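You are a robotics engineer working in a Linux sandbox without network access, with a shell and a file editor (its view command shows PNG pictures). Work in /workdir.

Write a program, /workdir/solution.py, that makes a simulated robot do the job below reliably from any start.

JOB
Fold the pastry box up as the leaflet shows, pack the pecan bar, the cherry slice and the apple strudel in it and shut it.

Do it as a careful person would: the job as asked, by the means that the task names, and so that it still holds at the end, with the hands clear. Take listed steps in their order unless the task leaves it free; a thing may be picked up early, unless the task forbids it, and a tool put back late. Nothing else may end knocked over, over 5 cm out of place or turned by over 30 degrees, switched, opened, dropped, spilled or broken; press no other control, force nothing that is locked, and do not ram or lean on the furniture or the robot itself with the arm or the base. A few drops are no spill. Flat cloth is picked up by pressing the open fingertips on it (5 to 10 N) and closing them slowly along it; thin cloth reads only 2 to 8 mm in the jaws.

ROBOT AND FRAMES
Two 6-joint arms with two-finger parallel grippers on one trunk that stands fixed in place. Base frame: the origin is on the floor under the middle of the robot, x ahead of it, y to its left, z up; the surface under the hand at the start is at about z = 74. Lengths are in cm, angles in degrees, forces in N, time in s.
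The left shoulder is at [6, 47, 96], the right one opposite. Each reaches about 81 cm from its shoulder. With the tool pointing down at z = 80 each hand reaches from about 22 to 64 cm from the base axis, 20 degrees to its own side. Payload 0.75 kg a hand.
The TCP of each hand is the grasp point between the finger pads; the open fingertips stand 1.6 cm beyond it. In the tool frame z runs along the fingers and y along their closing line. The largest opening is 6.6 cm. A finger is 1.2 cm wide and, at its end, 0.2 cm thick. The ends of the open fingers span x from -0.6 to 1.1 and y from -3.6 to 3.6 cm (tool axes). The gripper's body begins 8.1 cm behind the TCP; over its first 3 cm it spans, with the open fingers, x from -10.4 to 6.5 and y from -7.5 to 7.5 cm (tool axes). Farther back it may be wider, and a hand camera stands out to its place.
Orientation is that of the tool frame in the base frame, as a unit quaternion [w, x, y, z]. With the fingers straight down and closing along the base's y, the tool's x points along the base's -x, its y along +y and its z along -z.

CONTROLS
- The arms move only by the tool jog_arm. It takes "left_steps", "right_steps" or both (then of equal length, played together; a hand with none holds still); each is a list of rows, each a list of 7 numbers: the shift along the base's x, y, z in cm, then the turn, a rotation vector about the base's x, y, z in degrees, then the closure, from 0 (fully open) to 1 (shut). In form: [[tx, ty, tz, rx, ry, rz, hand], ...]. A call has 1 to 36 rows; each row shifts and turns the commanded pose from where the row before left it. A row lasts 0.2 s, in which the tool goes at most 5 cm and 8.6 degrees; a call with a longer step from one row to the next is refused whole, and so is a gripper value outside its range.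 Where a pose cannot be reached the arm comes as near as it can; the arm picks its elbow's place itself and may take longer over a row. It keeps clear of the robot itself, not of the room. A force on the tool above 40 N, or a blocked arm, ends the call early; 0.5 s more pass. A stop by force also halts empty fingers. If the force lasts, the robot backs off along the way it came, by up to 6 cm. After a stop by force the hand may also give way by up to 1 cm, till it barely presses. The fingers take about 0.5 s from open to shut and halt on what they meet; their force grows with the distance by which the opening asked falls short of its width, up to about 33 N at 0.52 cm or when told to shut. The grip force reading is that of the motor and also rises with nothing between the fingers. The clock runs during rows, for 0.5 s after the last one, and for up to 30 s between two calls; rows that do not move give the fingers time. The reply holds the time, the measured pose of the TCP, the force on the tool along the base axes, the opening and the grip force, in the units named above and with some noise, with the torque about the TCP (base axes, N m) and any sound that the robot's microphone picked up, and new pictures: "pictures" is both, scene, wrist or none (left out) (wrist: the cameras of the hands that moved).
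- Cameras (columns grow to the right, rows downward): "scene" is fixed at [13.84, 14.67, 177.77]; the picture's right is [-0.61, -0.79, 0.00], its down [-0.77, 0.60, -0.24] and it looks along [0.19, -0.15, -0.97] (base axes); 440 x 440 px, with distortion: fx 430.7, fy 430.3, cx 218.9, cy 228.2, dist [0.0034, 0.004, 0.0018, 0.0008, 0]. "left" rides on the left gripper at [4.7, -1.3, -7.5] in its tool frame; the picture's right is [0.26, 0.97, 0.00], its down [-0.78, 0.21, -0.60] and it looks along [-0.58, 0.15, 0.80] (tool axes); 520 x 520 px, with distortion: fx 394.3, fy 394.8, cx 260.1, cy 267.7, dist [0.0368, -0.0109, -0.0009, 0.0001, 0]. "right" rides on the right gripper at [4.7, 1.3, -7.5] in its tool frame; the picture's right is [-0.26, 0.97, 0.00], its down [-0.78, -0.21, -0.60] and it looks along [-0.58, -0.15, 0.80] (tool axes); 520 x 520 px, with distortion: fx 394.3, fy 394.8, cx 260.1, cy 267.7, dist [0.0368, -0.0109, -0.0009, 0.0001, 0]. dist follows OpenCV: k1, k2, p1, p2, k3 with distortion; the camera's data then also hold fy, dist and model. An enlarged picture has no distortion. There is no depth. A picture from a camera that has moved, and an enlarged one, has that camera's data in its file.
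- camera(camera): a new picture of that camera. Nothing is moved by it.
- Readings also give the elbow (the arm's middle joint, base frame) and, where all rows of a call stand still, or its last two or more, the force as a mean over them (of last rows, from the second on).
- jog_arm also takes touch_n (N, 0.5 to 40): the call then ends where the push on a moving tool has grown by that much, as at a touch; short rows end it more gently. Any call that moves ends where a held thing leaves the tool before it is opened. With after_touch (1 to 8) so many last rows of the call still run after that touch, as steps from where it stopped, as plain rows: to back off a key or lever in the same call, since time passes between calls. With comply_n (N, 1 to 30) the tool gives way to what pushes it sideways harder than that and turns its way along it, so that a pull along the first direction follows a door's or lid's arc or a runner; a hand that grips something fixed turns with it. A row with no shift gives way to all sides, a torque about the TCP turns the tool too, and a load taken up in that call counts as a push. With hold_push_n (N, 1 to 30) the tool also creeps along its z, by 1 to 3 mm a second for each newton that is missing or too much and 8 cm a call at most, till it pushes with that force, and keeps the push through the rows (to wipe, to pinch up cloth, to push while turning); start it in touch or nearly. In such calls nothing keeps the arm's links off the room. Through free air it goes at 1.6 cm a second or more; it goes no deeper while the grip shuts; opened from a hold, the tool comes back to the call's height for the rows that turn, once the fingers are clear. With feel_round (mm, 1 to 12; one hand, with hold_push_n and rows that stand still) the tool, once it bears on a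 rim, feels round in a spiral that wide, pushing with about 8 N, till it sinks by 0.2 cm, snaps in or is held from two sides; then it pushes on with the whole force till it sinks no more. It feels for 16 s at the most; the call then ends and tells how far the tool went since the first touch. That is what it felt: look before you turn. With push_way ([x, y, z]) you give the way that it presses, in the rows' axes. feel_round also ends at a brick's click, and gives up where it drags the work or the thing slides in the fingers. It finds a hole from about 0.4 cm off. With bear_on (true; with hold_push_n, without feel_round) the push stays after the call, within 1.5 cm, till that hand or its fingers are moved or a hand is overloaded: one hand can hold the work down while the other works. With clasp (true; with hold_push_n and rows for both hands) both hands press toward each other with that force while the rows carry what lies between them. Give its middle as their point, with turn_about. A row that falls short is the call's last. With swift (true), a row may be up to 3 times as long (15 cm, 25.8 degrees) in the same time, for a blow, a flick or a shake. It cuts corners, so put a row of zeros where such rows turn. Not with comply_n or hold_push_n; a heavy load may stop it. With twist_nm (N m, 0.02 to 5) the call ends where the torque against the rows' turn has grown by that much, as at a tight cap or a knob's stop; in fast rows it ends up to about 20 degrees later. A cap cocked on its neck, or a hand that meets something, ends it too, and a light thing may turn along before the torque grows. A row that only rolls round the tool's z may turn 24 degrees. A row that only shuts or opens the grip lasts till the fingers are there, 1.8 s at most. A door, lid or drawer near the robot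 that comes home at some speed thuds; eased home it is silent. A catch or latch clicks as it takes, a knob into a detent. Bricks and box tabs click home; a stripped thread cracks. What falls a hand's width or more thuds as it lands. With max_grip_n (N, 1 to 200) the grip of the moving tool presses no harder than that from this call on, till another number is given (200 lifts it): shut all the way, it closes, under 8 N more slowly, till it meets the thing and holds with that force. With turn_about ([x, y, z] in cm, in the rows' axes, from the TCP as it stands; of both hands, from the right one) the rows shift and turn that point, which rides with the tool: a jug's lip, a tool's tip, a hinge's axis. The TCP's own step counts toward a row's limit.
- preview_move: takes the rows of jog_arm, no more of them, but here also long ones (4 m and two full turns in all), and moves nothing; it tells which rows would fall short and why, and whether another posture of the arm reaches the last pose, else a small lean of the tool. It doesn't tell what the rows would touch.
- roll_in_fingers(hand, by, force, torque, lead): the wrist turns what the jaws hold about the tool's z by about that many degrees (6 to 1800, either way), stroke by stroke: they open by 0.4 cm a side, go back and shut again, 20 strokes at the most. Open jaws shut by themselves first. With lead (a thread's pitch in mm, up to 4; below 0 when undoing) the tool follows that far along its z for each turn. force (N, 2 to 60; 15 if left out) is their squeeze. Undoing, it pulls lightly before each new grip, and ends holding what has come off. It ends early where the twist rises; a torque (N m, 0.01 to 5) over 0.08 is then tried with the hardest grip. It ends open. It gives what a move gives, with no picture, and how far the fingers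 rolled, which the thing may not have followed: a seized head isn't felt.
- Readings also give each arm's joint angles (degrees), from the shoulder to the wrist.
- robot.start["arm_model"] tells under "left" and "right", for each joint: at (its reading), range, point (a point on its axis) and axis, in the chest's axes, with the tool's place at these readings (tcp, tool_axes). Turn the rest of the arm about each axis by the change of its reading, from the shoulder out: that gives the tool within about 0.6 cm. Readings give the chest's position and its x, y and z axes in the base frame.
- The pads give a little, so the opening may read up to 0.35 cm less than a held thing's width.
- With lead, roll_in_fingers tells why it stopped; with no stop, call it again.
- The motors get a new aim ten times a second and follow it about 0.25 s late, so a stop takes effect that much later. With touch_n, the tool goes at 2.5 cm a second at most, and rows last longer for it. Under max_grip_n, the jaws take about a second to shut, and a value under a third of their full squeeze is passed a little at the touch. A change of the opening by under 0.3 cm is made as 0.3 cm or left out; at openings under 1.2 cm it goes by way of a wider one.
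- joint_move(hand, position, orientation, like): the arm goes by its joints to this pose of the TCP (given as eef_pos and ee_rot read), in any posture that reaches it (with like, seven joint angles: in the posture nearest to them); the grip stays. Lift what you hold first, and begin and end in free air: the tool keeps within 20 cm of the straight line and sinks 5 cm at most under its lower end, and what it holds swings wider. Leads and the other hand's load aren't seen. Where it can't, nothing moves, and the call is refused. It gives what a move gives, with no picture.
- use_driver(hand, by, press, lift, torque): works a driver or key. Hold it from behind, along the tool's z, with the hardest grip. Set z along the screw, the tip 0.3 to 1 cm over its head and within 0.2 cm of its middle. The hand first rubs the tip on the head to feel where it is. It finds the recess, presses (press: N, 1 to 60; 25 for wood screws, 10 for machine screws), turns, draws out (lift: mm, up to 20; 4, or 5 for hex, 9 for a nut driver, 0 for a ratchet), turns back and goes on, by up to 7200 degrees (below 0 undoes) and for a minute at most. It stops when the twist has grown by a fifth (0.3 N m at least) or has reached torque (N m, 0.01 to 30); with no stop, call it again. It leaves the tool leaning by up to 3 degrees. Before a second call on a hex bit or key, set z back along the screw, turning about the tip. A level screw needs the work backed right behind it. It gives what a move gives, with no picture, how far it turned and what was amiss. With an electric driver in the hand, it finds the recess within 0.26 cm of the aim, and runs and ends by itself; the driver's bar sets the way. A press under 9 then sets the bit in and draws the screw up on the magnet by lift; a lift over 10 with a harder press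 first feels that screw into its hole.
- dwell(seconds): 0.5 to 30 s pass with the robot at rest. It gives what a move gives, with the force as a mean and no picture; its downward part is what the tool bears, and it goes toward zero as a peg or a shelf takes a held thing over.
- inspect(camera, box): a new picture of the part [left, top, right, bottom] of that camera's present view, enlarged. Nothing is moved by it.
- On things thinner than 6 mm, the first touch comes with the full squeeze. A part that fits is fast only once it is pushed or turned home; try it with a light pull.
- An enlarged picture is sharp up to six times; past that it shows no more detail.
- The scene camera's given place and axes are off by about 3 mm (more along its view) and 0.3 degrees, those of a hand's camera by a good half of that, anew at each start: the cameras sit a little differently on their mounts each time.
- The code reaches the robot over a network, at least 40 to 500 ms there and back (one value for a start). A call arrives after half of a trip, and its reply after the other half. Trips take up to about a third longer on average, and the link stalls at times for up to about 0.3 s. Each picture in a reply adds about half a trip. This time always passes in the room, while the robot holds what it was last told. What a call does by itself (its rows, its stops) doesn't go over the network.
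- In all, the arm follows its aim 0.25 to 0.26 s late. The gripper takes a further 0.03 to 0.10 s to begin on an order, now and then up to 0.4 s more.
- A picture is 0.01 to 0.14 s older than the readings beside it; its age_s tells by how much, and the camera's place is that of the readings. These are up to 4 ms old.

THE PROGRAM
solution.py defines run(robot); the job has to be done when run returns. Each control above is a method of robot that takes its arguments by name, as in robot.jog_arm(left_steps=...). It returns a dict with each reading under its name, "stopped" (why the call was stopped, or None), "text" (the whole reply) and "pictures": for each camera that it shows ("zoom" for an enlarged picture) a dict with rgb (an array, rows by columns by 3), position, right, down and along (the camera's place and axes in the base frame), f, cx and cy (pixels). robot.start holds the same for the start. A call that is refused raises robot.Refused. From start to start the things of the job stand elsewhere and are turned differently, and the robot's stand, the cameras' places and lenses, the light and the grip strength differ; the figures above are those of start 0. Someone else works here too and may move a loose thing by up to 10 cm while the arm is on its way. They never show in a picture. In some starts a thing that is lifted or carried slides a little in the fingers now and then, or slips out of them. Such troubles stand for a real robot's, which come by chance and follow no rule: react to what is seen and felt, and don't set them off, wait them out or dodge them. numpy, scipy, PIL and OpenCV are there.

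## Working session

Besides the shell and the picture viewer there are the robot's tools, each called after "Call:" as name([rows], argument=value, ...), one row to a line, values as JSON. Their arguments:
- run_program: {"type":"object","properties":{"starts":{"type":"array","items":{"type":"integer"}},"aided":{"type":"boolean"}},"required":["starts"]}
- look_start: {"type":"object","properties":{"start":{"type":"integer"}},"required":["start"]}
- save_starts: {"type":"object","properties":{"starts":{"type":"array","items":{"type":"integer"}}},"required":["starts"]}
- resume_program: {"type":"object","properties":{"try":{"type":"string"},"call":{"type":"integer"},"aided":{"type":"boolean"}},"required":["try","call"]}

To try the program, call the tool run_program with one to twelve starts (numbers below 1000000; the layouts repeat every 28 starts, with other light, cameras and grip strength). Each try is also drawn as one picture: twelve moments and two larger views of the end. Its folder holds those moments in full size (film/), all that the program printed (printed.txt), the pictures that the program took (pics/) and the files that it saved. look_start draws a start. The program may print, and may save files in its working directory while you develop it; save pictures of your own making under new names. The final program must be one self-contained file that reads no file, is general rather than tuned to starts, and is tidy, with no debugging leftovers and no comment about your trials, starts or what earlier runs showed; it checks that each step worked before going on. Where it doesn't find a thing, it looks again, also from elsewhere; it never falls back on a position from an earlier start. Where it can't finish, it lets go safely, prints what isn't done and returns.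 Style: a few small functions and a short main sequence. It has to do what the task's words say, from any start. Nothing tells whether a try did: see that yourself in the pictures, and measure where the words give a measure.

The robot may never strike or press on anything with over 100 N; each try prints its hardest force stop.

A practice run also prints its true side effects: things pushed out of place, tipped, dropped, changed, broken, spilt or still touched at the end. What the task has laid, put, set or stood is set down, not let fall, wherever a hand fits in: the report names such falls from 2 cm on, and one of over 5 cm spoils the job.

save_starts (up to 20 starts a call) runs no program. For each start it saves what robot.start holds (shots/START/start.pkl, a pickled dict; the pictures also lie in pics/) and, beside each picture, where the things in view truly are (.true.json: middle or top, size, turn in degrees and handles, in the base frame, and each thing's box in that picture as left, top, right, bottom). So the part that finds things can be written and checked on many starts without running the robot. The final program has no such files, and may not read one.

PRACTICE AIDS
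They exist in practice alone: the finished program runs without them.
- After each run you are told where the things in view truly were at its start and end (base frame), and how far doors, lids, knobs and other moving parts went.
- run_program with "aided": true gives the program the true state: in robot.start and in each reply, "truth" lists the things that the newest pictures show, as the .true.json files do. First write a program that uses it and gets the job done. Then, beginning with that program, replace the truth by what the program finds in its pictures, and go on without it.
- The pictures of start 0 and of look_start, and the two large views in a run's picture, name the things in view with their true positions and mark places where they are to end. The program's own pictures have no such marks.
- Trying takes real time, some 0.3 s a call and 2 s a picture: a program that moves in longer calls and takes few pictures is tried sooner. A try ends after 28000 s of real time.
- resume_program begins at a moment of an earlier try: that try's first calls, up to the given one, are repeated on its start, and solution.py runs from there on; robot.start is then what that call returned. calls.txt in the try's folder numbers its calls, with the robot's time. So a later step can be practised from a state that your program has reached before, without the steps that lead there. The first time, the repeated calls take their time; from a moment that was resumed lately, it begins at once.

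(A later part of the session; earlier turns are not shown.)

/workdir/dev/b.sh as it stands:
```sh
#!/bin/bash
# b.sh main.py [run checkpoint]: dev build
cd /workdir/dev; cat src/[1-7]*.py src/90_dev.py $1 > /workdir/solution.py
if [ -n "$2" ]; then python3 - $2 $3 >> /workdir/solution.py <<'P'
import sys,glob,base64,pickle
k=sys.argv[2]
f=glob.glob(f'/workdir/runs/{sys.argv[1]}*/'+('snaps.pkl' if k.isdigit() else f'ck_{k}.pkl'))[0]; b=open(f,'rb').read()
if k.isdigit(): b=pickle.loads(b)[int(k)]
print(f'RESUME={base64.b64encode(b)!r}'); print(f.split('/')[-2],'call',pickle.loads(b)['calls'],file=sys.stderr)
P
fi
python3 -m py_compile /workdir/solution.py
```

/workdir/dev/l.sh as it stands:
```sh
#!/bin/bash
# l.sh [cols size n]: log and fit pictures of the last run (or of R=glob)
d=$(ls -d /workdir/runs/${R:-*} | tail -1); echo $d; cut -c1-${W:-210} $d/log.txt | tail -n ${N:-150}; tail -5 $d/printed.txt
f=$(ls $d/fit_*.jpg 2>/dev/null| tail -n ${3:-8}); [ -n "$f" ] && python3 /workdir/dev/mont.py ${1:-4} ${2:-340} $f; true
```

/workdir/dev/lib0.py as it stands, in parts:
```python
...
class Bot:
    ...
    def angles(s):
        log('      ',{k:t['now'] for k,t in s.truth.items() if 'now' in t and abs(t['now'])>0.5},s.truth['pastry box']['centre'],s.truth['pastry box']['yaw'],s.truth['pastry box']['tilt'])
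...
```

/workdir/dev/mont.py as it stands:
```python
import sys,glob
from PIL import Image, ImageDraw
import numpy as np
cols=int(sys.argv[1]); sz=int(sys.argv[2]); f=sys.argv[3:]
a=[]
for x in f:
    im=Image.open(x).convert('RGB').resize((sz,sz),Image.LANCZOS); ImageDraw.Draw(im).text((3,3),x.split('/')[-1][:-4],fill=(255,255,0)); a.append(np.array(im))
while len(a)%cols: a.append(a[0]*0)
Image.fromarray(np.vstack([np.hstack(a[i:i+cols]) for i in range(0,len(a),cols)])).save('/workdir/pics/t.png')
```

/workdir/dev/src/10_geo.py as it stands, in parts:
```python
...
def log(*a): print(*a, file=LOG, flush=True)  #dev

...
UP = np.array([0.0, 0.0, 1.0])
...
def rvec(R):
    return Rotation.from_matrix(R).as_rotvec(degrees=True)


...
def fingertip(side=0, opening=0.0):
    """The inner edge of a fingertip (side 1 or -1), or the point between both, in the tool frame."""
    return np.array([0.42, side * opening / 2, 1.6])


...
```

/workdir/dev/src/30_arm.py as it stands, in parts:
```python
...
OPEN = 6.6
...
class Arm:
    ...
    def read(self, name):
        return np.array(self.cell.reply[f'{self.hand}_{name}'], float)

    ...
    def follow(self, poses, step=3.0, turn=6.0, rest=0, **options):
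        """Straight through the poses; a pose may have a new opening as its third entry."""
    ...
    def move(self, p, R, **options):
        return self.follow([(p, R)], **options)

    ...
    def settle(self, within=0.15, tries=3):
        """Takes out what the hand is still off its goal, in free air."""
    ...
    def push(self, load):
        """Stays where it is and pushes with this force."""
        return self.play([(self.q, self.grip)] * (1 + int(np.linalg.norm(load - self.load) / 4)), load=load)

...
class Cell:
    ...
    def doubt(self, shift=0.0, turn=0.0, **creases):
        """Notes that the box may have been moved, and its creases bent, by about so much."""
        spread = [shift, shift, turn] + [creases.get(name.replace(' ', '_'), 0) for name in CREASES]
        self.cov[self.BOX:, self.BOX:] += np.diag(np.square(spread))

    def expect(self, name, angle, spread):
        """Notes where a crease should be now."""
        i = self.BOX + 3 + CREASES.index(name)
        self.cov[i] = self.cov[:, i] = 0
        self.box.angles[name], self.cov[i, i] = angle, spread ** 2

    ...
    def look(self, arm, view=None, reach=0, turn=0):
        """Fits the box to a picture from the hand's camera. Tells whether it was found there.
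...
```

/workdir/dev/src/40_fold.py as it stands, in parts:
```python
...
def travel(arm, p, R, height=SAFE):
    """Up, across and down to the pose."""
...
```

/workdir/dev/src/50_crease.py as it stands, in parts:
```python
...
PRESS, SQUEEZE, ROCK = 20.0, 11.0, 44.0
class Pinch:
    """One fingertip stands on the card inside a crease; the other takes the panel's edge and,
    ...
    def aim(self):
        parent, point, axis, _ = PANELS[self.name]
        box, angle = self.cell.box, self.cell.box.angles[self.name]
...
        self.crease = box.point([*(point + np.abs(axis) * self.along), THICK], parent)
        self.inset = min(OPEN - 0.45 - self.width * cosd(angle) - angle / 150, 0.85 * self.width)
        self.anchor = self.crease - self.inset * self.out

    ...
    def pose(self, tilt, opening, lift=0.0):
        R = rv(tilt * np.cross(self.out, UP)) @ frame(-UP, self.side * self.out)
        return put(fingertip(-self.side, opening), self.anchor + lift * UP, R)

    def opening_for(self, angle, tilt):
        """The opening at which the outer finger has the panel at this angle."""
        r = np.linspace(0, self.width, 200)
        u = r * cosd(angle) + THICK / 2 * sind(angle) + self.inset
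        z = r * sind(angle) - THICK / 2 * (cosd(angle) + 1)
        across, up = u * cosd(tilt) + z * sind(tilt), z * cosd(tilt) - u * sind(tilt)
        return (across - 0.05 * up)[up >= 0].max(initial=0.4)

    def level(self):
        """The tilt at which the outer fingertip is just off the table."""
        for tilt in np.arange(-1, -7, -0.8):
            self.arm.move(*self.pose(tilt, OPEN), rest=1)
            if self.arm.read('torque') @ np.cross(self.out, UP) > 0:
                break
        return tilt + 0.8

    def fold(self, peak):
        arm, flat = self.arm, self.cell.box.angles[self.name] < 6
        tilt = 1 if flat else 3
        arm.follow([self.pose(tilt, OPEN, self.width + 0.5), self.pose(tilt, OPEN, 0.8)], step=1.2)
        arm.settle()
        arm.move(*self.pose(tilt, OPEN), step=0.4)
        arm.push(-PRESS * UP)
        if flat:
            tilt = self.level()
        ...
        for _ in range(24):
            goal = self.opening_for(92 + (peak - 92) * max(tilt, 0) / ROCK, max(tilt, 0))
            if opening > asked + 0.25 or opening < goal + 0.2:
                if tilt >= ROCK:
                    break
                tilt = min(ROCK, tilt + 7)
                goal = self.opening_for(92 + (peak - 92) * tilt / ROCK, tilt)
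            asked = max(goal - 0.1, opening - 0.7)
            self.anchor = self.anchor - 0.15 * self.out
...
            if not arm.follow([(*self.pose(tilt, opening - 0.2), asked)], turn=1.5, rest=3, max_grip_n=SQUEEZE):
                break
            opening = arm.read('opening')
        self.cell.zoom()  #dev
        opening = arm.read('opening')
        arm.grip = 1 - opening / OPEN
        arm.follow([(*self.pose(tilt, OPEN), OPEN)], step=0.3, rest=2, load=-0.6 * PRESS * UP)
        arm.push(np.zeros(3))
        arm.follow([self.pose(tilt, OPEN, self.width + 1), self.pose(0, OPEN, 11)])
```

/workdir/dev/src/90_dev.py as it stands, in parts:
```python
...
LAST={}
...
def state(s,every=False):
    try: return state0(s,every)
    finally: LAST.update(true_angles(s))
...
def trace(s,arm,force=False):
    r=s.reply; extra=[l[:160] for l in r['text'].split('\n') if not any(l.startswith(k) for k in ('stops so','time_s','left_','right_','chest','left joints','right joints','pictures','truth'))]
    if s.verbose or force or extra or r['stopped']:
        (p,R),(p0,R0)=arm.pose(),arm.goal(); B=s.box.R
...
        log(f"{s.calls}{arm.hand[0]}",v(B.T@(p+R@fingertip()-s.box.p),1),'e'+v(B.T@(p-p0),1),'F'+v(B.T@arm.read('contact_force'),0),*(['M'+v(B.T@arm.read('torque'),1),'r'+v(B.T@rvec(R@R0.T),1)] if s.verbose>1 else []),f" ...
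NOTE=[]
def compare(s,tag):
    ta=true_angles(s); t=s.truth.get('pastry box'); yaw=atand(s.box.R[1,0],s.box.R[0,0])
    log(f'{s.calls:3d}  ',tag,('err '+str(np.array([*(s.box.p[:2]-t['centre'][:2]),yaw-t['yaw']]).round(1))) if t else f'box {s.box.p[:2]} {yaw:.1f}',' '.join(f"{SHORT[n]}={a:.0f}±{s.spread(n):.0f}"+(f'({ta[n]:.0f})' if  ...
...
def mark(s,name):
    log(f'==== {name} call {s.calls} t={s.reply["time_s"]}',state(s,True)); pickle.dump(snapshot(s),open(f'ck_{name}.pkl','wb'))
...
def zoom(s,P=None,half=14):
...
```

```bash
cd /workdir/dev; ./l.sh 4 340 8 | awk '/^      tilt/{printf " |%s", substr($0,6); next}{printf "\n%s",$0}' | sed 's/\] \[[^]]*\] F/] F/'
```

```text
/workdir/runs/031_start15
  3   look0 q=0.80 281 [25, 52, 49, 50] step [-0.2  4.1  0.7  2.8 -0.3  0. ] err [0.8 0.6 1.9] 
  6   look1 q=0.78 125 [103, 125, 125, 125] step [-0.2  0.1  0.4  0.2  0.2  0. ] err [1.  0.7 1.5] 
==== above call 6 t=10.7  @40.1,19.1,15
inset 1.6499965994114947
  7 l tip [-6.8  0.1  1.1] e [-0.07  0.13 -0.08] F [1. 0. 3.] M [ 0.2  0.1 -0. ] op 6.59/0  @40.1,19.1,15 
  8 l tip [-6.8  0.   1. ] e [-0.    0.03 -0.13] F [-3.  5.  2.] M [0.1 0.1 0. ] op 6.59/0  @40.1,19.1,15 
  9 l tip [-6.7 -0.   0.6] e [ 0.01 -0.04  0.28] F [-4.  9. 11.] M [ 0.2  0.4 -0.1] op 6.59/0  @40.1,19.1,15 
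 10 l tip [-6.7 -0.1  0.6] e [ 0.05 -0.08  0.28] F [-3.  7. 28.] M [-0.1  0.7 -0.2] op 6.59/0  @40.1,19.1,15 
 11 l tip [-6.7 -0.1  0.7] e [ 0.06 -0.07  0.41] F [-6.  9. 28.] M [-0.1 -1.1 -0. ] op 6.56/0  @40.1,19.1,15 
 12 l tip [-6.7 -0.1  0.6] e [ 0.05 -0.07  0.33] F [ 7. -1. 25.] M [ 0.3 -0.8  0.1] op 6.59/0  @40.1,19.1,15 
 13 l tip [-6.7 -0.1  0.6] e [ 0.28 -0.05  0.32] F [10. -3. 16.] M [ 0.3 -0.6 -0.1] op 6.02/3  @39.9,19.0,14  | tilt -0.2 asked 5.9 goal 1.79
 14 l tip [-7.1  0.   0.6] e [0.28 0.01 0.32] F [ 9. -4. 15.] M [ 0.4 -0.4 -0.2] op 5.41/4  @39.5,18.9,14  | tilt -0.2 asked 5.32 goal 1.79
 15 l tip [-7.7  0.   0.6] e [0.16 0.01 0.32] F [ 6.  1. 16.] M [-0.  -0.5  0. ] op 4.70/3  @38.7,18.6,14  | tilt -0.2 asked 4.71 goal 1.79
 16 l tip [-8.   0.   0.6] e [0.37 0.03 0.3 ] F [ 9. -1. 16.] M [ 0.1 -0.4  0. ] op 4.13/4  @38.2,18.5,13  | tilt -0.2 asked 4.0 goal 1.79
 17 l tip [-8.5  0.   0.6] e [0.3  0.02 0.31] F [10. -3. 17.] M [ 0.4 -0.4 -0.2] op 3.55/4  @37.5,18.3,13  | tilt -0.2 asked 3.43 goal 1.79
 18 l tip [-8.9  0.   0.6] e [0.37 0.03 0.29] F [10. -2. 15.] M [ 0.1 -0.4 -0. ] op 2.91/4  @36.9,18.1,12  | tilt -0.2 asked 2.85 goal 1.79
 19 l tip [-9.6  0.   0.6] e [0.16 0.04 0.3 ] F [ 7.  0. 15.] M [-0.1 -0.4  0. ] op 2.34/2  @36.0,17.8,12  | tilt -0.2 asked 2.21 goal 1.79
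 20 l tip [-10.1   0.    0.6] e [0.06 0.05 0.3 ] F [ 6.  2. 14.] M [-0.1 -0.4 -0.1] op 1.73/3  @35.3,17.5,11  | tilt -0.2 asked 1.69 goal 1.79
 21 l tip [-10.5   0.1   0.7] e [0.11 0.07 0.3 ] F [ 9. -3. 16.] M [0.2 0.1 0.1] op 1.54/0  @35.0,17.5,11  | tilt 6.8 asked 1.65 goal 1.75
 22 l tip [-10.9   0.    0.8] e [0.01 0.04 0.34] F [ 7. -1. 16.] M [0.  0.  0.1] op 1.50/0  @34.7,17.4,11  | tilt 13.8 asked 1.57 goal 1.67
 23 l tip [-11.    0.    0.9] e [0.1  0.03 0.37] F [ 6.  1. 30.] M [-0.2  0.1  0.1] op 1.44/0  @34.7,17.3,11  | tilt 20.8 asked 1.45 goal 1.55
 24 l tip [-11.    0.    0.9] e [0.44 0.04 0.38] F [ 7.  0. 28.] M [-0.1  0.1  0.1] op 1.41/0  @34.7,17.3,11  | tilt 27.8 asked 1.31 goal 1.41
 25 l tip [-11.2   0.    0.8] e [0.61 0.02 0.32] F [ 5.  2. 30.] M [-0.2  0.1  0.1] op 0.93/0  @34.7,17.3,11  | tilt 34.8 asked 1.13 goal 1.23
 26 l tip [-11.1   0.    0.9] e [1.26 0.03 0.62] F [ 7.  3. 31.] M [-0.2  0.   0. ] op 1.22/0  @34.7,17.3,11  | tilt 41.8 asked 0.93 goal 1.03
 27 l tip [-11.4   0.    0.8] e [1.1  0.01 0.45] F [ 4.  2. 29.] M [-0.  -0.1  0. ] op 0.64/0  @34.7,17.4,11  | tilt 44.0 asked 0.87 goal 0.97
 30 l tip [-9.9  0.9  1.8] e [ 0.61  0.85 -0.48] F [-0. -4. -1.] M [-0.3  0.1 -0.1] op 6.56/0  @33.4,17.8,10 
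 31 l tip [-9.5  1.1  1.9] e [ 0.94  1.09 -0.39] F [ 1. -2. -6.] M [0. 0. 0.] op 6.56/0  @33.5,17.9,10 
 32 l tip [-8.9  1.1 10.5] e [ 0.72  1.02 -0.93] F [-5.  7.  1.] M [-0.1 -0.2  0. ] op 6.56/0  @33.5,17.9,10 
   look FAILED 0.17 [3, 16, 15, 16]
inset 1.9900845739273905
 34 l tip [-6.8  1.3  1.8] e [0.97 1.24 0.36] F [-4.  9. 28.] M [ 0.4 -0.5 -0. ] op 6.34/0  @33.5,17.9,10 
 35 l tip [-6.8  1.2  1.7] e [0.84 1.13 0.31] F [ 4. -1.  6.] M [ 0.2 -0.2  0.1] op 6.50/0  @33.6,17.8,10 
 36 l tip [-6.9  1.2  1.7] e [0.83 1.13 0.31] F [3. 1. 6.] M [ 0.1 -0.2  0.1] op 6.53/0  @33.6,17.8,10 
 37 l tip [-6.9  1.2  1.7] e [0.82 1.13 0.31] F [3. 2. 6.] M [ 0.1 -0.1  0.1] op 6.53/0  @33.6,17.8,10 
 38 l tip [-6.8  1.1  1.7] e [0.92 1.1  1.1 ] F [-2. 10. 30.] M [ 0.3 -0.6  0.1] op 6.40/0  @33.6,17.7,10 
 39 l tip [-6.9  1.1  1.7] e [0.82 1.03 1.1 ] F [-0. -0.  4.] M [-0.1 -0.3  0.1] op 6.46/0  @33.6,17.7,10 stopped in row 5 (left hand): the force on the tool passed its limit at 40 N (the readi
 40 l tip [-8.7 -0.1  0.8] e [-1.69 -0.12  0.32] F [ 5. -4.  5.] M [ 0.3  0.4 -0.1] op 6.53/0  @33.6,17.7,10 
 41 l tip [-9.  -0.2  0.8] e [-1.7  -0.13  0.3 ] F [ 4. -4.  5.] M [0.2 0.3 0. ] op 5.86/0  @33.6,17.7,10  | tilt 3 asked 5.9 goal 2.12
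 42 l tip [-9.3 -0.1  0.8] e [-1.49 -0.13  0.32] F [ 6. -6.  1.] M [ 0.1  0.1 -0. ] op 5.18/0  @33.6,17.7,10  | tilt 3 asked 5.16 goal 2.12
 43 l tip [-9.9 -0.1  0.7] e [-1.59 -0.1   0.3 ] F [ 6. -6.  2.] M [0.1 0.2 0. ] op 4.42/0  @33.5,17.6,10  | tilt 3 asked 4.48 goal 2.12
 44 l tip [-10.4  -0.1   0.7] e [-1.58 -0.08  0.28] F [ 5. -5.  2.] M [0.1 0.2 0. ] op 3.65/0  @33.4,17.5,10  | tilt 3 asked 3.72 goal 2.12
 45 l tip [-11.   -0.1   0.7] e [-1.61 -0.07  0.29] F [ 5. -7.  2.] M [0.2 0.1 0. ] op 2.88/0  @33.2,17.5,10  | tilt 3 asked 2.95 goal 2.12
 46 l tip [-11.7  -0.1   0.7] e [-1.8  -0.08  0.29] F [ 3. -4.  1.] M [-0.1  0.  -0. ] op 2.11/0  @33.0,17.3,9  | tilt 3 asked 2.18 goal 2.12
 47 l tip [-12.2  -0.    0.8] e [-1.76  0.    0.33] F [ 4. -6.  3.] M [0.3 0.1 0.1] op 2.11/0  @32.5,17.2,9  | tilt 10 asked 1.95 goal 2.05
 48 l tip [-12.7  -0.2   0.9] e [-1.99 -0.13  0.35] F [ 3. -3.  1.] M [0.1 0.3 0.1] op 1.82/0  @32.5,17.1,9  | tilt 17 asked 1.83 goal 1.93
 49 l tip [-12.3   0.1   1. ] e [-1.16  0.12  0.43] F [ 4. -0.  5.] M [-0.   0.6  0.2] op 1.82/0  @32.5,17.1,9  left hand out of reach, approached as far as the arm can: row 3 (row 3: the arm w
 51 l tip [-12.3   0.1   1. ] e [-3.43  0.12 -0.59] F [ 5. -3.  6.] M [0.5 0.5 0.2] op 2.21/0  @32.5,17.1,9  left hand out of reach, approached as far as the arm can: row 1 (row 1: the arm woul
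 52 l tip [-11.3  -0.    1.7] e [ 0.91 -0.09  0.7 ] F [ 8.  2. 18.] M [ 0.1  0.4 -0. ] op 6.37/0  @31.6,16.7,8  left hand out of reach, approached as far as the arm can: row 1 (row 1: the arm w
 53 l tip [-10.8  -0.2  10.9] e [-2.37 -0.15 -0.41] F [-2.  4. -2.] M [-0.2 -0.1 -0. ] op 6.56/0  @31.2,16.6,8 
   look FAILED 0.18 [-4, 16, 20, 20]
inset 3.26032841522489
 55 l tip [-10.9  -0.3   1.2] e [-2.53 -0.32 -0.05] F [ 0. -1.  4.] M [0.2 0.1 0.1] op 6.56/0  @31.2,16.6,8 
 56 l tip [-10.1  -0.1   0.7] e [-1.74 -0.09 -0.55] F [-4.  6.  4.] M [-0.2 -0.1 -0. ] op 6.56/0  @31.5,16.7,8 
 57 l tip [-8.5  0.1  1.1] e [-0.18  0.06 -0.21] F [-3.  6.  2.] M [-0.2 -0.   0. ] op 6.56/0  @31.6,16.7,8 
 58 l tip [-8.6 -0.1  1.3] e [-0.24 -0.06 -0.01] F [ 1. -2. -5.] M [ 0.1 -0.  -0. ] op 6.56/0  @31.6,16.7,8 
 59 l tip [-8.5 -0.3  0.8] e [-0.18 -0.33  0.3 ] F [-1.  3. 10.] M [0.2 0.4 0. ] op 6.56/0  @31.6,16.7,8 
 60 l tip [-8.5 -0.3  0.8] e [-0.14 -0.33  0.3 ] F [-1.  3. 29.] M [ 0.2  0.9 -0.2] op 6.53/0  @31.6,16.7,8 
 61 l tip [-8.5 -0.3  0.8] e [-0.18 -0.29  0.3 ] F [ 6.  4. 30.] M [ 0.2  0.9 -0.2] op 6.46/0  @31.6,16.7,8 
 62 l tip [-8.7 -0.3  0.7] e [-0.09 -0.29  0.28] F [ 9. -2. 26.] M [ 0.2  0.9 -0.1] op 6.05/0  @31.5,16.7,8  | tilt 3 asked 5.9 goal 3.38
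 63 l tip [-9.1 -0.3  0.7] e [-0.08 -0.27  0.26] F [ 9. -2. 20.] M [ 0.2  0.6 -0.1] op 5.25/0  @31.5,16.7,8  | tilt 3 asked 5.35 goal 3.38
 64 l tip [-9.9 -0.3  0.7] e [-0.32 -0.25  0.27] F [ 9. -3. 16.] M [ 0.3  0.3 -0.1] op 4.42/0  @31.3,16.6,8  | tilt 3 asked 4.55 goal 3.38
 65 l tip [-10.4  -0.3   0.7] e [-0.24 -0.24  0.27] F [ 7. -1. 16.] M [-0.2  0.2 -0. ] op 3.62/0  @31.2,16.6,8  | tilt 3 asked 3.72 goal 3.38
 66 l tip [-11.1  -0.2   0.7] e [-0.4  -0.23  0.28] F [ 7. -2. 17.] M [0.2 0.3 0. ] op 3.20/0  @30.7,16.5,8  | tilt 3 asked 3.28 goal 3.38
 67 l tip [-11.2  -0.2   0.9] e [-0.1  -0.2   0.32] F [ 9. -2. 16.] M [0.2 0.2 0. ] op 3.17/0  @30.7,16.5,8  | tilt 10 asked 3.18 goal 3.28
 68 l tip [-11.5  -0.3   1.1] e [-0.2  -0.26  0.33] F [ 9. -1. 16.] M [-0.2  0.1  0. ] op 3.14/0  @30.5,16.3,8  | tilt 17 asked 3.01 goal 3.11
 69 l tip [-11.8  -0.3   1. ] e [-0.12 -0.28  0.19] F [ 6.  1. 19.] M [-0.2  0.1  0. ] op 2.69/0  @30.4,16.3,8  | tilt 24 asked 2.77 goal 2.87
 70 l tip [-11.9  -0.3   1. ] e [ 0.31 -0.26  0.2 ] F [ 6. -2. 18.] M [0.1 0.  0.1] op 2.34/0  @30.4,16.3,8  | tilt 31 asked 2.48 goal 2.58
 71 l tip [-12.2  -0.3   0.9] e [ 0.65 -0.27  0.23] F [ 4. -1. 17.] M [0.1 0.  0.1] op 1.89/0  @30.5,16.3,8  | tilt 38 asked 2.13 goal 2.23
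 72 l tip [-12.2  -0.3   0.9] e [ 1.16 -0.27  0.41] F [ 5. -1. 17.] M [0.1 0.1 0.2] op 1.89/0  @30.4,16.3,8  | tilt 44.0 asked 1.79 goal 1.89
 74 l tip [-10.3   0.9   2. ] e [ 1.29  0.81 -0.26] F [ 0. -3. -6.] M [-0.2  0.  -0.1] op 6.59/0  @29.2,16.5,7 
 75 l tip [-10.    0.6   2.6] e [1.51 0.55 0.39] F [ 1. -1. -6.] M [-0.  0.  0.] op 6.59/0  @29.2,16.5,7 
 76 l tip [-9.5  1.1 11.1] e [ 1.22  1.07 -0.35] F [-5.  7.  0.] M [-0.1 -0.2  0. ] op 6.59/0  @29.2,16.5,7 
 77   look4 q=0.62 135 [-12, 135, 14, 6] step [  0.3   0.3  -7.8 -11.   -1.7   0.2] err [1.4 0.4 1.4] left=59±3(0)
==== end call 77 t 132.2  @29.2,16.5,7
```

```bash
cd /workdir/dev; sed -i 's/self.out = box.R @ np.cross(\[\*axis, 0\], UP)/self.out = box.R @ np.cross(UP, [*axis, 0])/' src/50_crease.py
python3 - <<'P'
s=open('src/90_dev.py').read()
old=s[s.index("        log(f\"{s.calls:3d} {arm.hand[0]} tip\""):s.index("def compare")]
new='''        v=lambda a,n:','.join(f'{x:.{n}f}' for x in a)
        log(f"{s.calls}{arm.hand[0]}",v(B.T@(p+R@fingertip()-s.box.p),1),'e'+v(B.T@(p-p0),1),'F'+v(B.T@arm.read('contact_force'),0),*(['M'+v(B.T@arm.read('torque'),1),'r'+v(B.T@rvec(R@R0.T),1)] if s.verbose>1 else []),f"w{arm.read('opening'):.2f}/{arm.read('grip_force'):.0f}",NOTE.pop() if NOTE else '',state(s),(r['stopped'] or '')[:90],*extra)
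NOTE=[]
'''
s=s.replace(old,new)
s=s.replace("""f" @{t['centre'][0]},{t['centre'][1]},{t['yaw']:.0f}\"""","""moved(t,every)""").replace("LAST={}\n","""LAST={}
def moved(t,every):
    now=np.array([*t['centre'][:2],t['yaw']/3])
    if not every and np.abs(now-LAST.get('@',0)).max()<0.45: return ''
    LAST['@']=now; return f" @{t['centre'][0]},{t['centre'][1]},{t['yaw']:.0f}"
""")
open('src/90_dev.py','w').write(s)
s=open('src/50_crease.py').read()
s=s.replace("            log('      tilt',round(tilt,1),'asked',round(asked,2),'goal',round(goal,2))  #dev\n","")
s=s.replace("            self.anchor = self.anchor - 0.15 * self.out\n","            self.anchor = self.anchor - 0.15 * self.out\n            NOTE.append(f'a{tilt:.0f} ask{asked:.1f} goal{goal:.1f}')  #dev\n")
open('src/50_crease.py','w').write(s)
P
cat > m1.py <<'P'
def main(cell):
    arm=cell.left
    pinch=Pinch(cell,'left',0,4.5)
    travel(arm,*pinch.pose(0,OPEN,11)); cell.look(arm)
    cell.mark('above'); cell.verbose=1
    for k in range(3):
        pinch.aim(); log('inset',pinch.inset)
        pinch.fold(146)
        cell.doubt(1.5,3); cell.expect('left',cell.box.angles['left']+28,20)
        if not cell.look(arm): break
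P
./b.sh m1.py 031 above
```

```text
031_start15 call 6
```

Call:
resume_program(try="031_start15", call=6, aided=true)

```text
start 15: the program ran to its end; ended at 141 s after 72 calls; force stops 0; side effects: none; picture: runs/032_start15/film.png
truly, at the start (base frame, cm): pastry box middle [40.1, 19.1, 74.1], turned 15.0 degrees; pecan bar middle [47.5, -34.0, 75.6], turned 115.0 degrees; pastry box inside top [40.1, 19.3, 74.3], turned 15.0 degrees; cherry slice middle [44.4, -27.3, 75.5], turned 115.0 degrees; apple strudel middle [41.2, -20.6, 75.8], turned 113.0 degrees; pastry box front wall middle [42.9, 8.3, 74.1], turned to -0.0 degrees (shut 90.0, open 0.0); pastry box left side middle [29.8, 16.4, 74.1], turned to 0.0 degrees (shut 90.0, open 0.0); pastry box wall top middle [43.6, 5.8, 74.1], turned to -0.0 degrees (shut 90.0, open 0.0); pastry box left front ear middle [32.7, 5.4, 74.1], turned to -0.0 degrees (shut 90.0, open 0.0); pastry box inner wall middle [44.2, 3.3, 74.1], turned to -0.0 degrees (shut 90.0, open 0.0); pastry box right side middle [50.4, 21.8, 74.1], turned to 0.0 degrees (shut 90.0, open 0.0); pastry box back wall middle [37.3, 29.9, 74.1], turned to -0.0 degrees (shut 90.0, open 0.0); pastry box right front ear middle [53.3, 10.7, 74.1], turned to -0.0 degrees (shut 90.0, open 0.0); pastry box left back ear middle [27.0, 27.2, 74.1], turned to 0.0 degrees (shut 90.0, open 0.0); pastry box right back ear middle [47.6, 32.5, 74.1], turned to 0.0 degrees (shut 90.0, open 0.0); pastry box lid middle [34.6, 40.2, 74.1], turned to 0.0 degrees (shut 90.0, open 0.0)
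truly, at the end (base frame, cm): pastry box middle [46.0, 20.7, 74.2], turned 16.0 degrees; pecan bar middle [47.5, -34.0, 75.6], turned 115.0 degrees; pastry box inside top [46.0, 20.8, 74.3], turned 16.0 degrees; cherry slice middle [44.4, -27.3, 75.5], turned 115.0 degrees; apple strudel middle [41.2, -20.6, 75.8], turned 113.0 degrees; pastry box left side middle [37.4, 18.2, 76.3], turned to 74.9 degrees (shut 90.0, open 0.0); pastry box left back ear middle [34.3, 28.9, 76.3], turned to -1.2 degrees (shut 90.0, open 0.0); pastry box left front ear middle [40.5, 7.2, 76.3], turned to -1.2 degrees (shut 90.0, open 0.0); pastry box back wall middle [42.9, 31.4, 74.2], turned to 0.0 degrees (shut 90.0, open 0.0); pastry box front wall middle [49.1, 9.9, 74.2], turned to 0.1 degrees (shut 90.0, open 0.0); pastry box wall top middle [49.8, 7.4, 74.2], turned to -0.0 degrees (shut 90.0, open 0.0); pastry box inner wall middle [50.5, 5.0, 74.2], turned to -0.0 degrees (shut 90.0, open 0.0); pastry box right side middle [56.3, 23.6, 74.2], turned to 0.1 degrees (shut 90.0, open 0.0); pastry box left lid wing middle [30.6, 39.3, 74.2], turned to 0.0 degrees (shut 90.0, open 0.0); pastry box right back ear middle [53.2, 34.3, 74.2], turned to 0.0 degrees (shut 90.0, open 0.0); pastry box lid middle [40.0, 41.6, 74.1], turned to -0.0 degrees (shut 90.0, open 0.0)
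truly, parts that move: pastry box front wall turns from 90 (shut) to 0 (open) degrees: -0 at the start, -0 to 0.1 on the way, 0.1 at the end; pastry box left side turns from 90 (shut) to 0 (open) degrees: 0 at the start, 0 to 130 on the way, 74.9 at the end; pastry box wall top turns from 90 (shut) to 0 (open) degrees: -0 at the start, -0 to -0 on the way, -0 at the end; pastry box left front ear turns from 90 (shut) to 0 (open) degrees: -0 at the start, -1.2 to -0 on the way, -1.2 at the end; pastry box inner wall turns from 90 (shut) to 0 (open) degrees: -0 at the start, -0 to -0 on the way, -0 at the end; pastry box right side turns from 90 (shut) to 0 (open) degrees: 0 at the start, 0 to 0.1 on the way, 0.1 at the end; pastry box back wall turns from 90 (shut) to 0 (open) degrees: -0 at the start, -0 to 0.1 on the way, 0 at the end; pastry box right front ear turns from 90 (shut) to 0 (open) degrees: -0 at the start, -0 to -0 on the way, 0 at the end
```

```bash
cd /workdir/dev; ./l.sh 4 340 8
```

```text
/workdir/runs/032_start15
 10   look2 q=0.81 146 [98, 146, 146, 146] step [ 0.  -0.  -0.1  0.2  0.1  0. ] err [1.1 0.8 1.9] 
==== above call 10 t=19.2  @40.1,19.1,15
inset 1.649990796747003
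11l -10.1,0.2,1.1 e-0.0,0.2,-0.0 F1,-1,3 w6.59/0   
12l -10.0,-0.0,1.1 e0.1,-0.0,-0.0 F-1,3,3 w6.59/0   
13l -9.9,-0.1,0.6 e0.1,-0.1,0.3 F-3,7,10 w6.59/0   
14l -9.9,-0.2,0.6 e0.2,-0.2,0.3 F-4,8,25 w6.56/0   
15l -9.9,-0.2,0.5 e0.2,-0.1,0.3 F1,-3,20 w6.59/0   
16l -9.9,-0.1,0.4 e0.2,-0.1,0.2 F2,-3,18 w6.59/0   
17l -9.9,-0.1,0.4 e0.2,-0.1,0.3 F3,-5,16 w6.56/0   
18l -9.8,-0.1,0.4 e0.2,-0.1,0.2 F-7,1,10 w6.53/0   
19l -9.5,-0.0,0.4 e0.3,-0.0,0.2 F-8,5,18 w6.08/6 a-2 ask5.9 goal1.8  
20l -9.4,-0.0,0.4 e-0.0,-0.0,0.2 F-11,9,26 w6.08/10 a-2 ask5.4 goal1.8  
21l -9.3,-0.1,0.8 e-0.1,-0.1,0.3 F-13,9,27 w6.02/10 a5 ask5.4 goal1.8 left=10.2 
22l -9.2,-0.1,1.2 e-0.2,-0.1,0.3 F-13,8,27 w5.95/10 a12 ask5.3 goal1.7 left=19.9 
23l -9.0,-0.1,1.5 e-0.3,-0.1,0.3 F-13,7,27 w5.86/9 a19 ask5.2 goal1.6 left=29.2 
24l -8.8,-0.1,1.9 e-0.4,-0.2,0.3 F-11,5,26 w5.70/9 a26 ask5.2 goal1.4 left=38.8 
25l -8.3,-0.1,2.0 e-0.3,-0.2,0.2 F-12,5,24 w5.06/0 a33 ask5.0 goal1.3 left=15.5 
26l -8.1,-0.1,1.9 e-0.5,-0.1,0.2 F-11,3,25 w4.45/0 a33 ask4.4 goal1.3  
27l -7.8,-0.1,1.7 e-0.6,-0.2,0.2 F-14,4,24 w3.71/0 a33 ask3.8 goal1.3  
28l -7.3,-0.1,1.4 e-0.5,-0.1,0.1 F-7,-2,24 w2.78/0 a33 ask3.0 goal1.3  
29l -7.0,-0.1,1.2 e-0.7,-0.1,0.2 F-15,6,26 w2.14/0 a33 ask2.1 goal1.3  @40.6,19.4,14 
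30l -6.6,-0.1,1.0 e-0.8,-0.1,0.2 F-16,7,25 w1.34/0 a33 ask1.4 goal1.3  
31l -6.1,-0.1,0.9 e-0.8,-0.1,0.2 F-16,6,26 w0.70/0 a40 ask1.0 goal1.1  
32l -5.6,-0.1,0.8 e-0.7,-0.2,0.3 F-15,5,28 w0.61/0 a44 ask0.9 goal1.0  @41.2,19.6,14 
35l -6.8,-0.0,2.9 e0.2,-0.0,0.3 F5,-5,10 w6.46/0   @42.1,19.9,15 
36l -6.9,-0.0,2.9 e0.2,-0.0,0.3 F2,-2,2 w6.56/0   
37l -7.8,-0.1,11.3 e0.1,-0.1,0.0 F4,-8,-3 w6.59/0   
 38   look3 q=0.82 170 [20, 170, 170, 170] step [-0.  -0.   0.6  2.   0.7  0. ] err [1.  0.8 2.5] left=16±3(16)
inset 1.712174208441295
39l -10.0,0.2,1.3 e0.0,0.2,-0.0 F-1,2,4 w6.59/0   
40l -9.8,-0.2,1.3 e0.2,-0.2,0.0 F-1,3,3 w6.59/0   
41l -9.9,0.0,1.2 e0.0,0.0,-0.1 F4,-6,-5 w6.59/0   
42l -9.9,0.0,0.7 e0.1,0.0,0.3 F-2,3,12 w6.59/0   
43l -9.9,0.0,0.7 e0.1,0.0,0.3 F-4,6,27 w6.56/0   
44l -9.8,-0.0,0.7 e0.1,0.0,0.3 F-7,2,26 w6.46/0   
45l -9.6,-0.0,0.7 e0.1,-0.0,0.2 F-10,8,24 w5.98/3 a3 ask5.9 goal1.8  
46l -9.5,-0.1,0.7 e-0.2,-0.1,0.3 F-12,8,27 w5.95/9 a3 ask5.3 goal1.8 left=15.9 
47l -9.1,-0.1,1.1 e0.0,-0.1,0.3 F-7,1,25 w5.73/10 a10 ask5.2 goal1.8 left=25.5 @42.6,19.9,15 
48l -8.9,-0.1,1.4 e-0.2,-0.1,0.3 F-12,6,24 w5.63/9 a17 ask5.0 goal1.7 left=35.1 
49l -8.7,-0.2,1.7 e-0.3,-0.2,0.3 F-12,6,26 w5.47/9 a24 ask4.9 goal1.5 left=44.8 
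50l -8.4,-0.2,2.0 e-0.4,-0.2,0.4 F-12,5,26 w5.28/9 a31 ask4.8 goal1.4 left=54.6 
51l -8.1,-0.2,2.2 e-0.5,-0.2,0.4 F-13,4,25 w5.09/10 a38 ask4.6 goal1.2 left=63.9 
52l -7.8,-0.2,2.4 e-0.6,-0.2,0.4 F-12,3,26 w4.86/10 a44 ask4.4 goal1.0 left=71.8 
54l -8.0,-0.1,2.9 e-0.1,-0.1,0.3 F2,-3,10 w6.43/0  left=36.6 @43.2,20.1,15 
55l -8.0,-0.1,2.9 e-0.1,-0.1,0.3 F1,-0,1 w6.50/0   
56l -8.8,-0.1,11.4 e-0.1,-0.1,0.1 F4,-8,-2 w6.56/0   
 57   look4 q=0.72 160 [21, 160, 160, 160] step [-0.1 -0.  -0.5  1.   0.3  0. ] err [1.  0.8 1.9] 
inset 2.2809678116118532
58l -9.3,0.1,1.3 e0.1,0.1,0.0 F0,-1,4 w6.56/0   
59l -9.3,0.1,0.8 e0.1,0.1,0.3 F-1,2,10 w6.53/0   
60l -9.2,0.1,0.8 e0.2,0.1,0.3 F-1,2,29 w6.50/0   
61l -9.2,-0.0,0.7 e0.2,-0.0,0.3 F-8,3,28 w6.43/0   
62l -9.0,0.0,0.7 e0.2,0.0,0.3 F-12,9,26 w5.98/0 a3 ask5.9 goal2.4  
63l -8.6,-0.0,0.7 e0.1,-0.0,0.3 F-13,9,26 w5.34/2 a3 ask5.3 goal2.4 left=45.4 
64l -8.2,-0.1,0.7 e0.0,-0.1,0.3 F-9,3,26 w4.77/0 a3 ask4.6 goal2.4 left=54.9 
65l -7.9,-0.0,0.7 e-0.1,-0.0,0.3 F-13,9,25 w4.19/0 a3 ask4.1 goal2.4 left=63.6 
66l -7.4,-0.1,0.7 e-0.1,-0.1,0.3 F-9,2,25 w3.42/0 a3 ask3.5 goal2.4 left=73.8 
67l -7.0,-0.1,0.6 e-0.2,-0.1,0.3 F-13,6,25 w2.78/0 a3 ask2.7 goal2.4 left=82.5 
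68l -6.6,-0.2,0.6 e-0.3,-0.2,0.3 F-12,5,25 w2.40/6 a3 ask2.3 goal2.4 left=88.6 @43.8,20.1,14 
69l -6.4,-0.2,0.8 e-0.3,-0.2,0.3 F-13,6,25 w2.30/3 a10 ask2.2 goal2.3 left=98.4 
70l -6.1,-0.2,0.9 e-0.3,-0.2,0.3 F-13,6,25 w2.18/0 a17 ask2.1 goal2.2 left=106.3 
71l -5.9,-0.2,1.0 e-0.4,-0.2,0.3 F-13,5,24 w1.98/3 a24 ask1.9 goal2.0 left=116.5 
72l -5.7,-0.2,1.0 e-0.5,-0.3,0.3 F-13,4,25 w1.66/1 a31 ask1.7 goal1.8 left=130.0 
73l -5.4,-0.2,1.1 e-0.5,-0.2,0.4 F-0,0,5 w1.54/2 a38 ask1.5 goal1.6 left=129.7 @44.5,20.3,15 stopped in row 8 (left hand): the held thing left the tool; the commanded pose is now the  stopped in row 8 (left han
75l -6.6,-0.4,2.6 e0.3,-0.3,0.3 F0,-2,2 w6.56/0  left=74.9 @46.0,20.6,16 
76l -6.6,-0.4,2.7 e0.3,-0.4,0.4 F6,-7,-6 w6.59/0   
77l -7.4,-0.5,12.0 e0.2,-0.5,0.6 F5,-8,-3 w6.59/0   
   look FAILED 0.38 [13, 74, 74, 68]
==== end call 78 t 140.8 left=74.9 @46.0,20.7,16
```

```bash
cd /workdir/dev; python3 - <<'P'
s=open('src/50_crease.py').read()
a=s.index("    def fold(self, peak):")
s=s[:a]+'''    def planted(self):
        p, R = self.arm.pose()
        return p + R @ fingertip(-self.side, self.arm.read('opening'))

    def fold(self, peak):
        arm, start = self.arm, self.cell.box.angles[self.name]
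        tilt = 1 if start < 6 else 3
        arm.follow([self.pose(tilt, OPEN, self.width + 0.5), self.pose(tilt, OPEN, 0.8)], step=1.2)
        arm.settle()
        arm.move(*self.pose(tilt, OPEN), step=0.4)
        arm.push(-PRESS * UP)
        if start < 6:
            tilt = self.level()
        first, load = self.planted(), -PRESS * (UP + 0.4 * self.out)
        arm.move(*self.pose(tilt, OPEN), rest=2, load=load)
        opening = asked = OPEN
        held = False
        for _ in range(24):
            goal = self.opening_for(92 + (peak - 92) * max(tilt, 0) / ROCK, max(tilt, 0))
            blocked = opening > asked + 0.25
            if held and not blocked and start < 25:
                break
            if blocked or opening < goal + 0.2:
                if tilt >= ROCK:
                    break
                tilt = min(ROCK, tilt + 7)
                goal = self.opening_for(92 + (peak - 92) * tilt / ROCK, tilt)
            asked, held = max(goal - 0.1, opening - 0.7), blocked and opening < OPEN - 0.2
            self.anchor = self.anchor - 0.12 * self.out
            NOTE.append(f'a{tilt:.0f} ask{asked:.1f} goal{goal:.1f}')  #dev
            if not arm.follow([(*self.pose(tilt, opening - 0.2), asked)], turn=2, rest=2, max_grip_n=SQUEEZE):
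                arm.push(load)
            opening = arm.read('opening')
        self.cell.zoom(self.crease,10)  #dev
        arm.grip = 1 - opening / OPEN
        arm.follow([(*self.pose(tilt, OPEN), OPEN)], step=0.3, rest=2, load=-0.6 * PRESS * UP)
        self.cell.box.p += (self.planted() - first) * [1, 1, 0]
        arm.push(np.zeros(3))
        arm.follow([self.pose(tilt, OPEN, self.width + 1), self.pose(0, OPEN, 11)])
'''
open('src/50_crease.py','w').write(s)
P
cat > m1.py <<'P'
def main(cell):
    arm=cell.left
    cell.box.p+=2.5*cell.box.R[:,0]; cell.expect('left',75,3); cell.look(arm)
    for name,along in (('flap',0),('left wing',22)):
        cell.verbose=0
        pinch=Pinch(cell,name,along,3.7)
        travel(arm,*pinch.pose(0,OPEN,11)); cell.look(arm)
        cell.mark(name); cell.verbose=1
        for k in range(3):
            pinch.aim(); log('inset',pinch.inset)
            pinch.fold(160)
            cell.doubt(1,3); cell.expect(name,cell.box.angles[name]+28,20)
            if not cell.look(arm) or cell.box.angles[name]>70: break
P
./b.sh m1.py 032 77
```

```text
032_start15 call 77
```

Call:
resume_program(try="032_start15", call=77, aided=true)

```text
start 15: the program ran to its end; ended at 316 s after 109 calls; force stops 0; side effects: none; picture: runs/033_start15/film.png
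truly, at the start (base frame, cm): pastry box middle [40.1, 19.1, 74.1], turned 15.0 degrees; pecan bar middle [47.5, -34.0, 75.6], turned 115.0 degrees; pastry box inside top [40.1, 19.3, 74.3], turned 15.0 degrees; cherry slice middle [44.4, -27.3, 75.5], turned 115.0 degrees; apple strudel middle [41.2, -20.6, 75.8], turned 113.0 degrees; pastry box front wall middle [42.9, 8.3, 74.1], turned to -0.0 degrees (shut 90.0, open 0.0); pastry box left side middle [29.8, 16.4, 74.1], turned to 0.0 degrees (shut 90.0, open 0.0); pastry box wall top middle [43.6, 5.8, 74.1], turned to -0.0 degrees (shut 90.0, open 0.0); pastry box left front ear middle [32.7, 5.4, 74.1], turned to -0.0 degrees (shut 90.0, open 0.0); pastry box inner wall middle [44.2, 3.3, 74.1], turned to -0.0 degrees (shut 90.0, open 0.0); pastry box right side middle [50.4, 21.8, 74.1], turned to 0.0 degrees (shut 90.0, open 0.0); pastry box back wall middle [37.3, 29.9, 74.1], turned to -0.0 degrees (shut 90.0, open 0.0); pastry box right front ear middle [53.3, 10.7, 74.1], turned to -0.0 degrees (shut 90.0, open 0.0); pastry box left back ear middle [27.0, 27.2, 74.1], turned to 0.0 degrees (shut 90.0, open 0.0); pastry box right back ear middle [47.6, 32.5, 74.1], turned to 0.0 degrees (shut 90.0, open 0.0); pastry box lid middle [34.6, 40.2, 74.1], turned to 0.0 degrees (shut 90.0, open 0.0)
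truly, at the end (base frame, cm): pastry box middle [48.3, 18.5, 74.2], turned 13.0 degrees; pecan bar middle [47.5, -34.0, 75.6], turned 115.0 degrees; pastry box inside top [48.3, 18.7, 74.3], turned 13.0 degrees; cherry slice middle [44.4, -27.3, 75.5], turned 115.0 degrees; apple strudel middle [41.2, -20.6, 75.8], turned 113.0 degrees; pastry box left lid wing middle [35.3, 38.2, 75.9], turned to 87.0 degrees (shut 90.0, open 0.0); pastry box lid middle [43.2, 39.8, 74.1], turned to 0.0 degrees (shut 90.0, open 0.0); pastry box left back ear middle [36.9, 27.2, 76.3], turned to -1.2 degrees (shut 90.0, open 0.0); pastry box lid flap middle [41.3, 47.9, 76.0], turned to 91.6 degrees (shut 90.0, open 0.0); pastry box back wall middle [45.7, 29.4, 74.2], turned to -0.1 degrees (shut 90.0, open 0.0); pastry box right lid wing middle [52.6, 42.3, 74.2], turned to 0.2 degrees (shut 90.0, open 0.0); pastry box left side middle [39.5, 16.4, 76.3], turned to 74.6 degrees (shut 90.0, open 0.0); pastry box right back ear middle [56.1, 31.8, 74.2], turned to 0.0 degrees (shut 90.0, open 0.0); pastry box right side middle [58.7, 21.0, 74.2], turned to 0.0 degrees (shut 90.0, open 0.0); pastry box left front ear middle [42.1, 5.3, 76.3], turned to -1.1 degrees (shut 90.0, open 0.0); pastry box front wall middle [50.9, 7.6, 74.2], turned to 0.1 degrees (shut 90.0, open 0.0)
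truly, parts that move: pastry box front wall turns from 90 (shut) to 0 (open) degrees: -0 at the start, -0 to 0.1 on the way, 0.1 at the end; pastry box left side turns from 90 (shut) to 0 (open) degrees: 0 at the start, 0 to 130 on the way, 74.6 at the end; pastry box wall top turns from 90 (shut) to 0 (open) degrees: -0 at the start, -0 to -0 on the way, -0 at the end; pastry box left front ear turns from 90 (shut) to 0 (open) degrees: -0 at the start, -1.2 to -0 on the way, -1.1 at the end; pastry box inner wall turns from 90 (shut) to 0 (open) degrees: -0 at the start, -0 to -0 on the way, -0 at the end; pastry box right side turns from 90 (shut) to 0 (open) degrees: 0 at the start, 0 to 0.1 on the way, 0 at the end; pastry box back wall turns from 90 (shut) to 0 (open) degrees: -0 at the start, -0.1 to 0.1 on the way, -0.1 at the end; pastry box right front ear turns from 90 (shut) to 0 (open) degrees: -0 at the start, -0 to -0 on the way, 0 at the end
```

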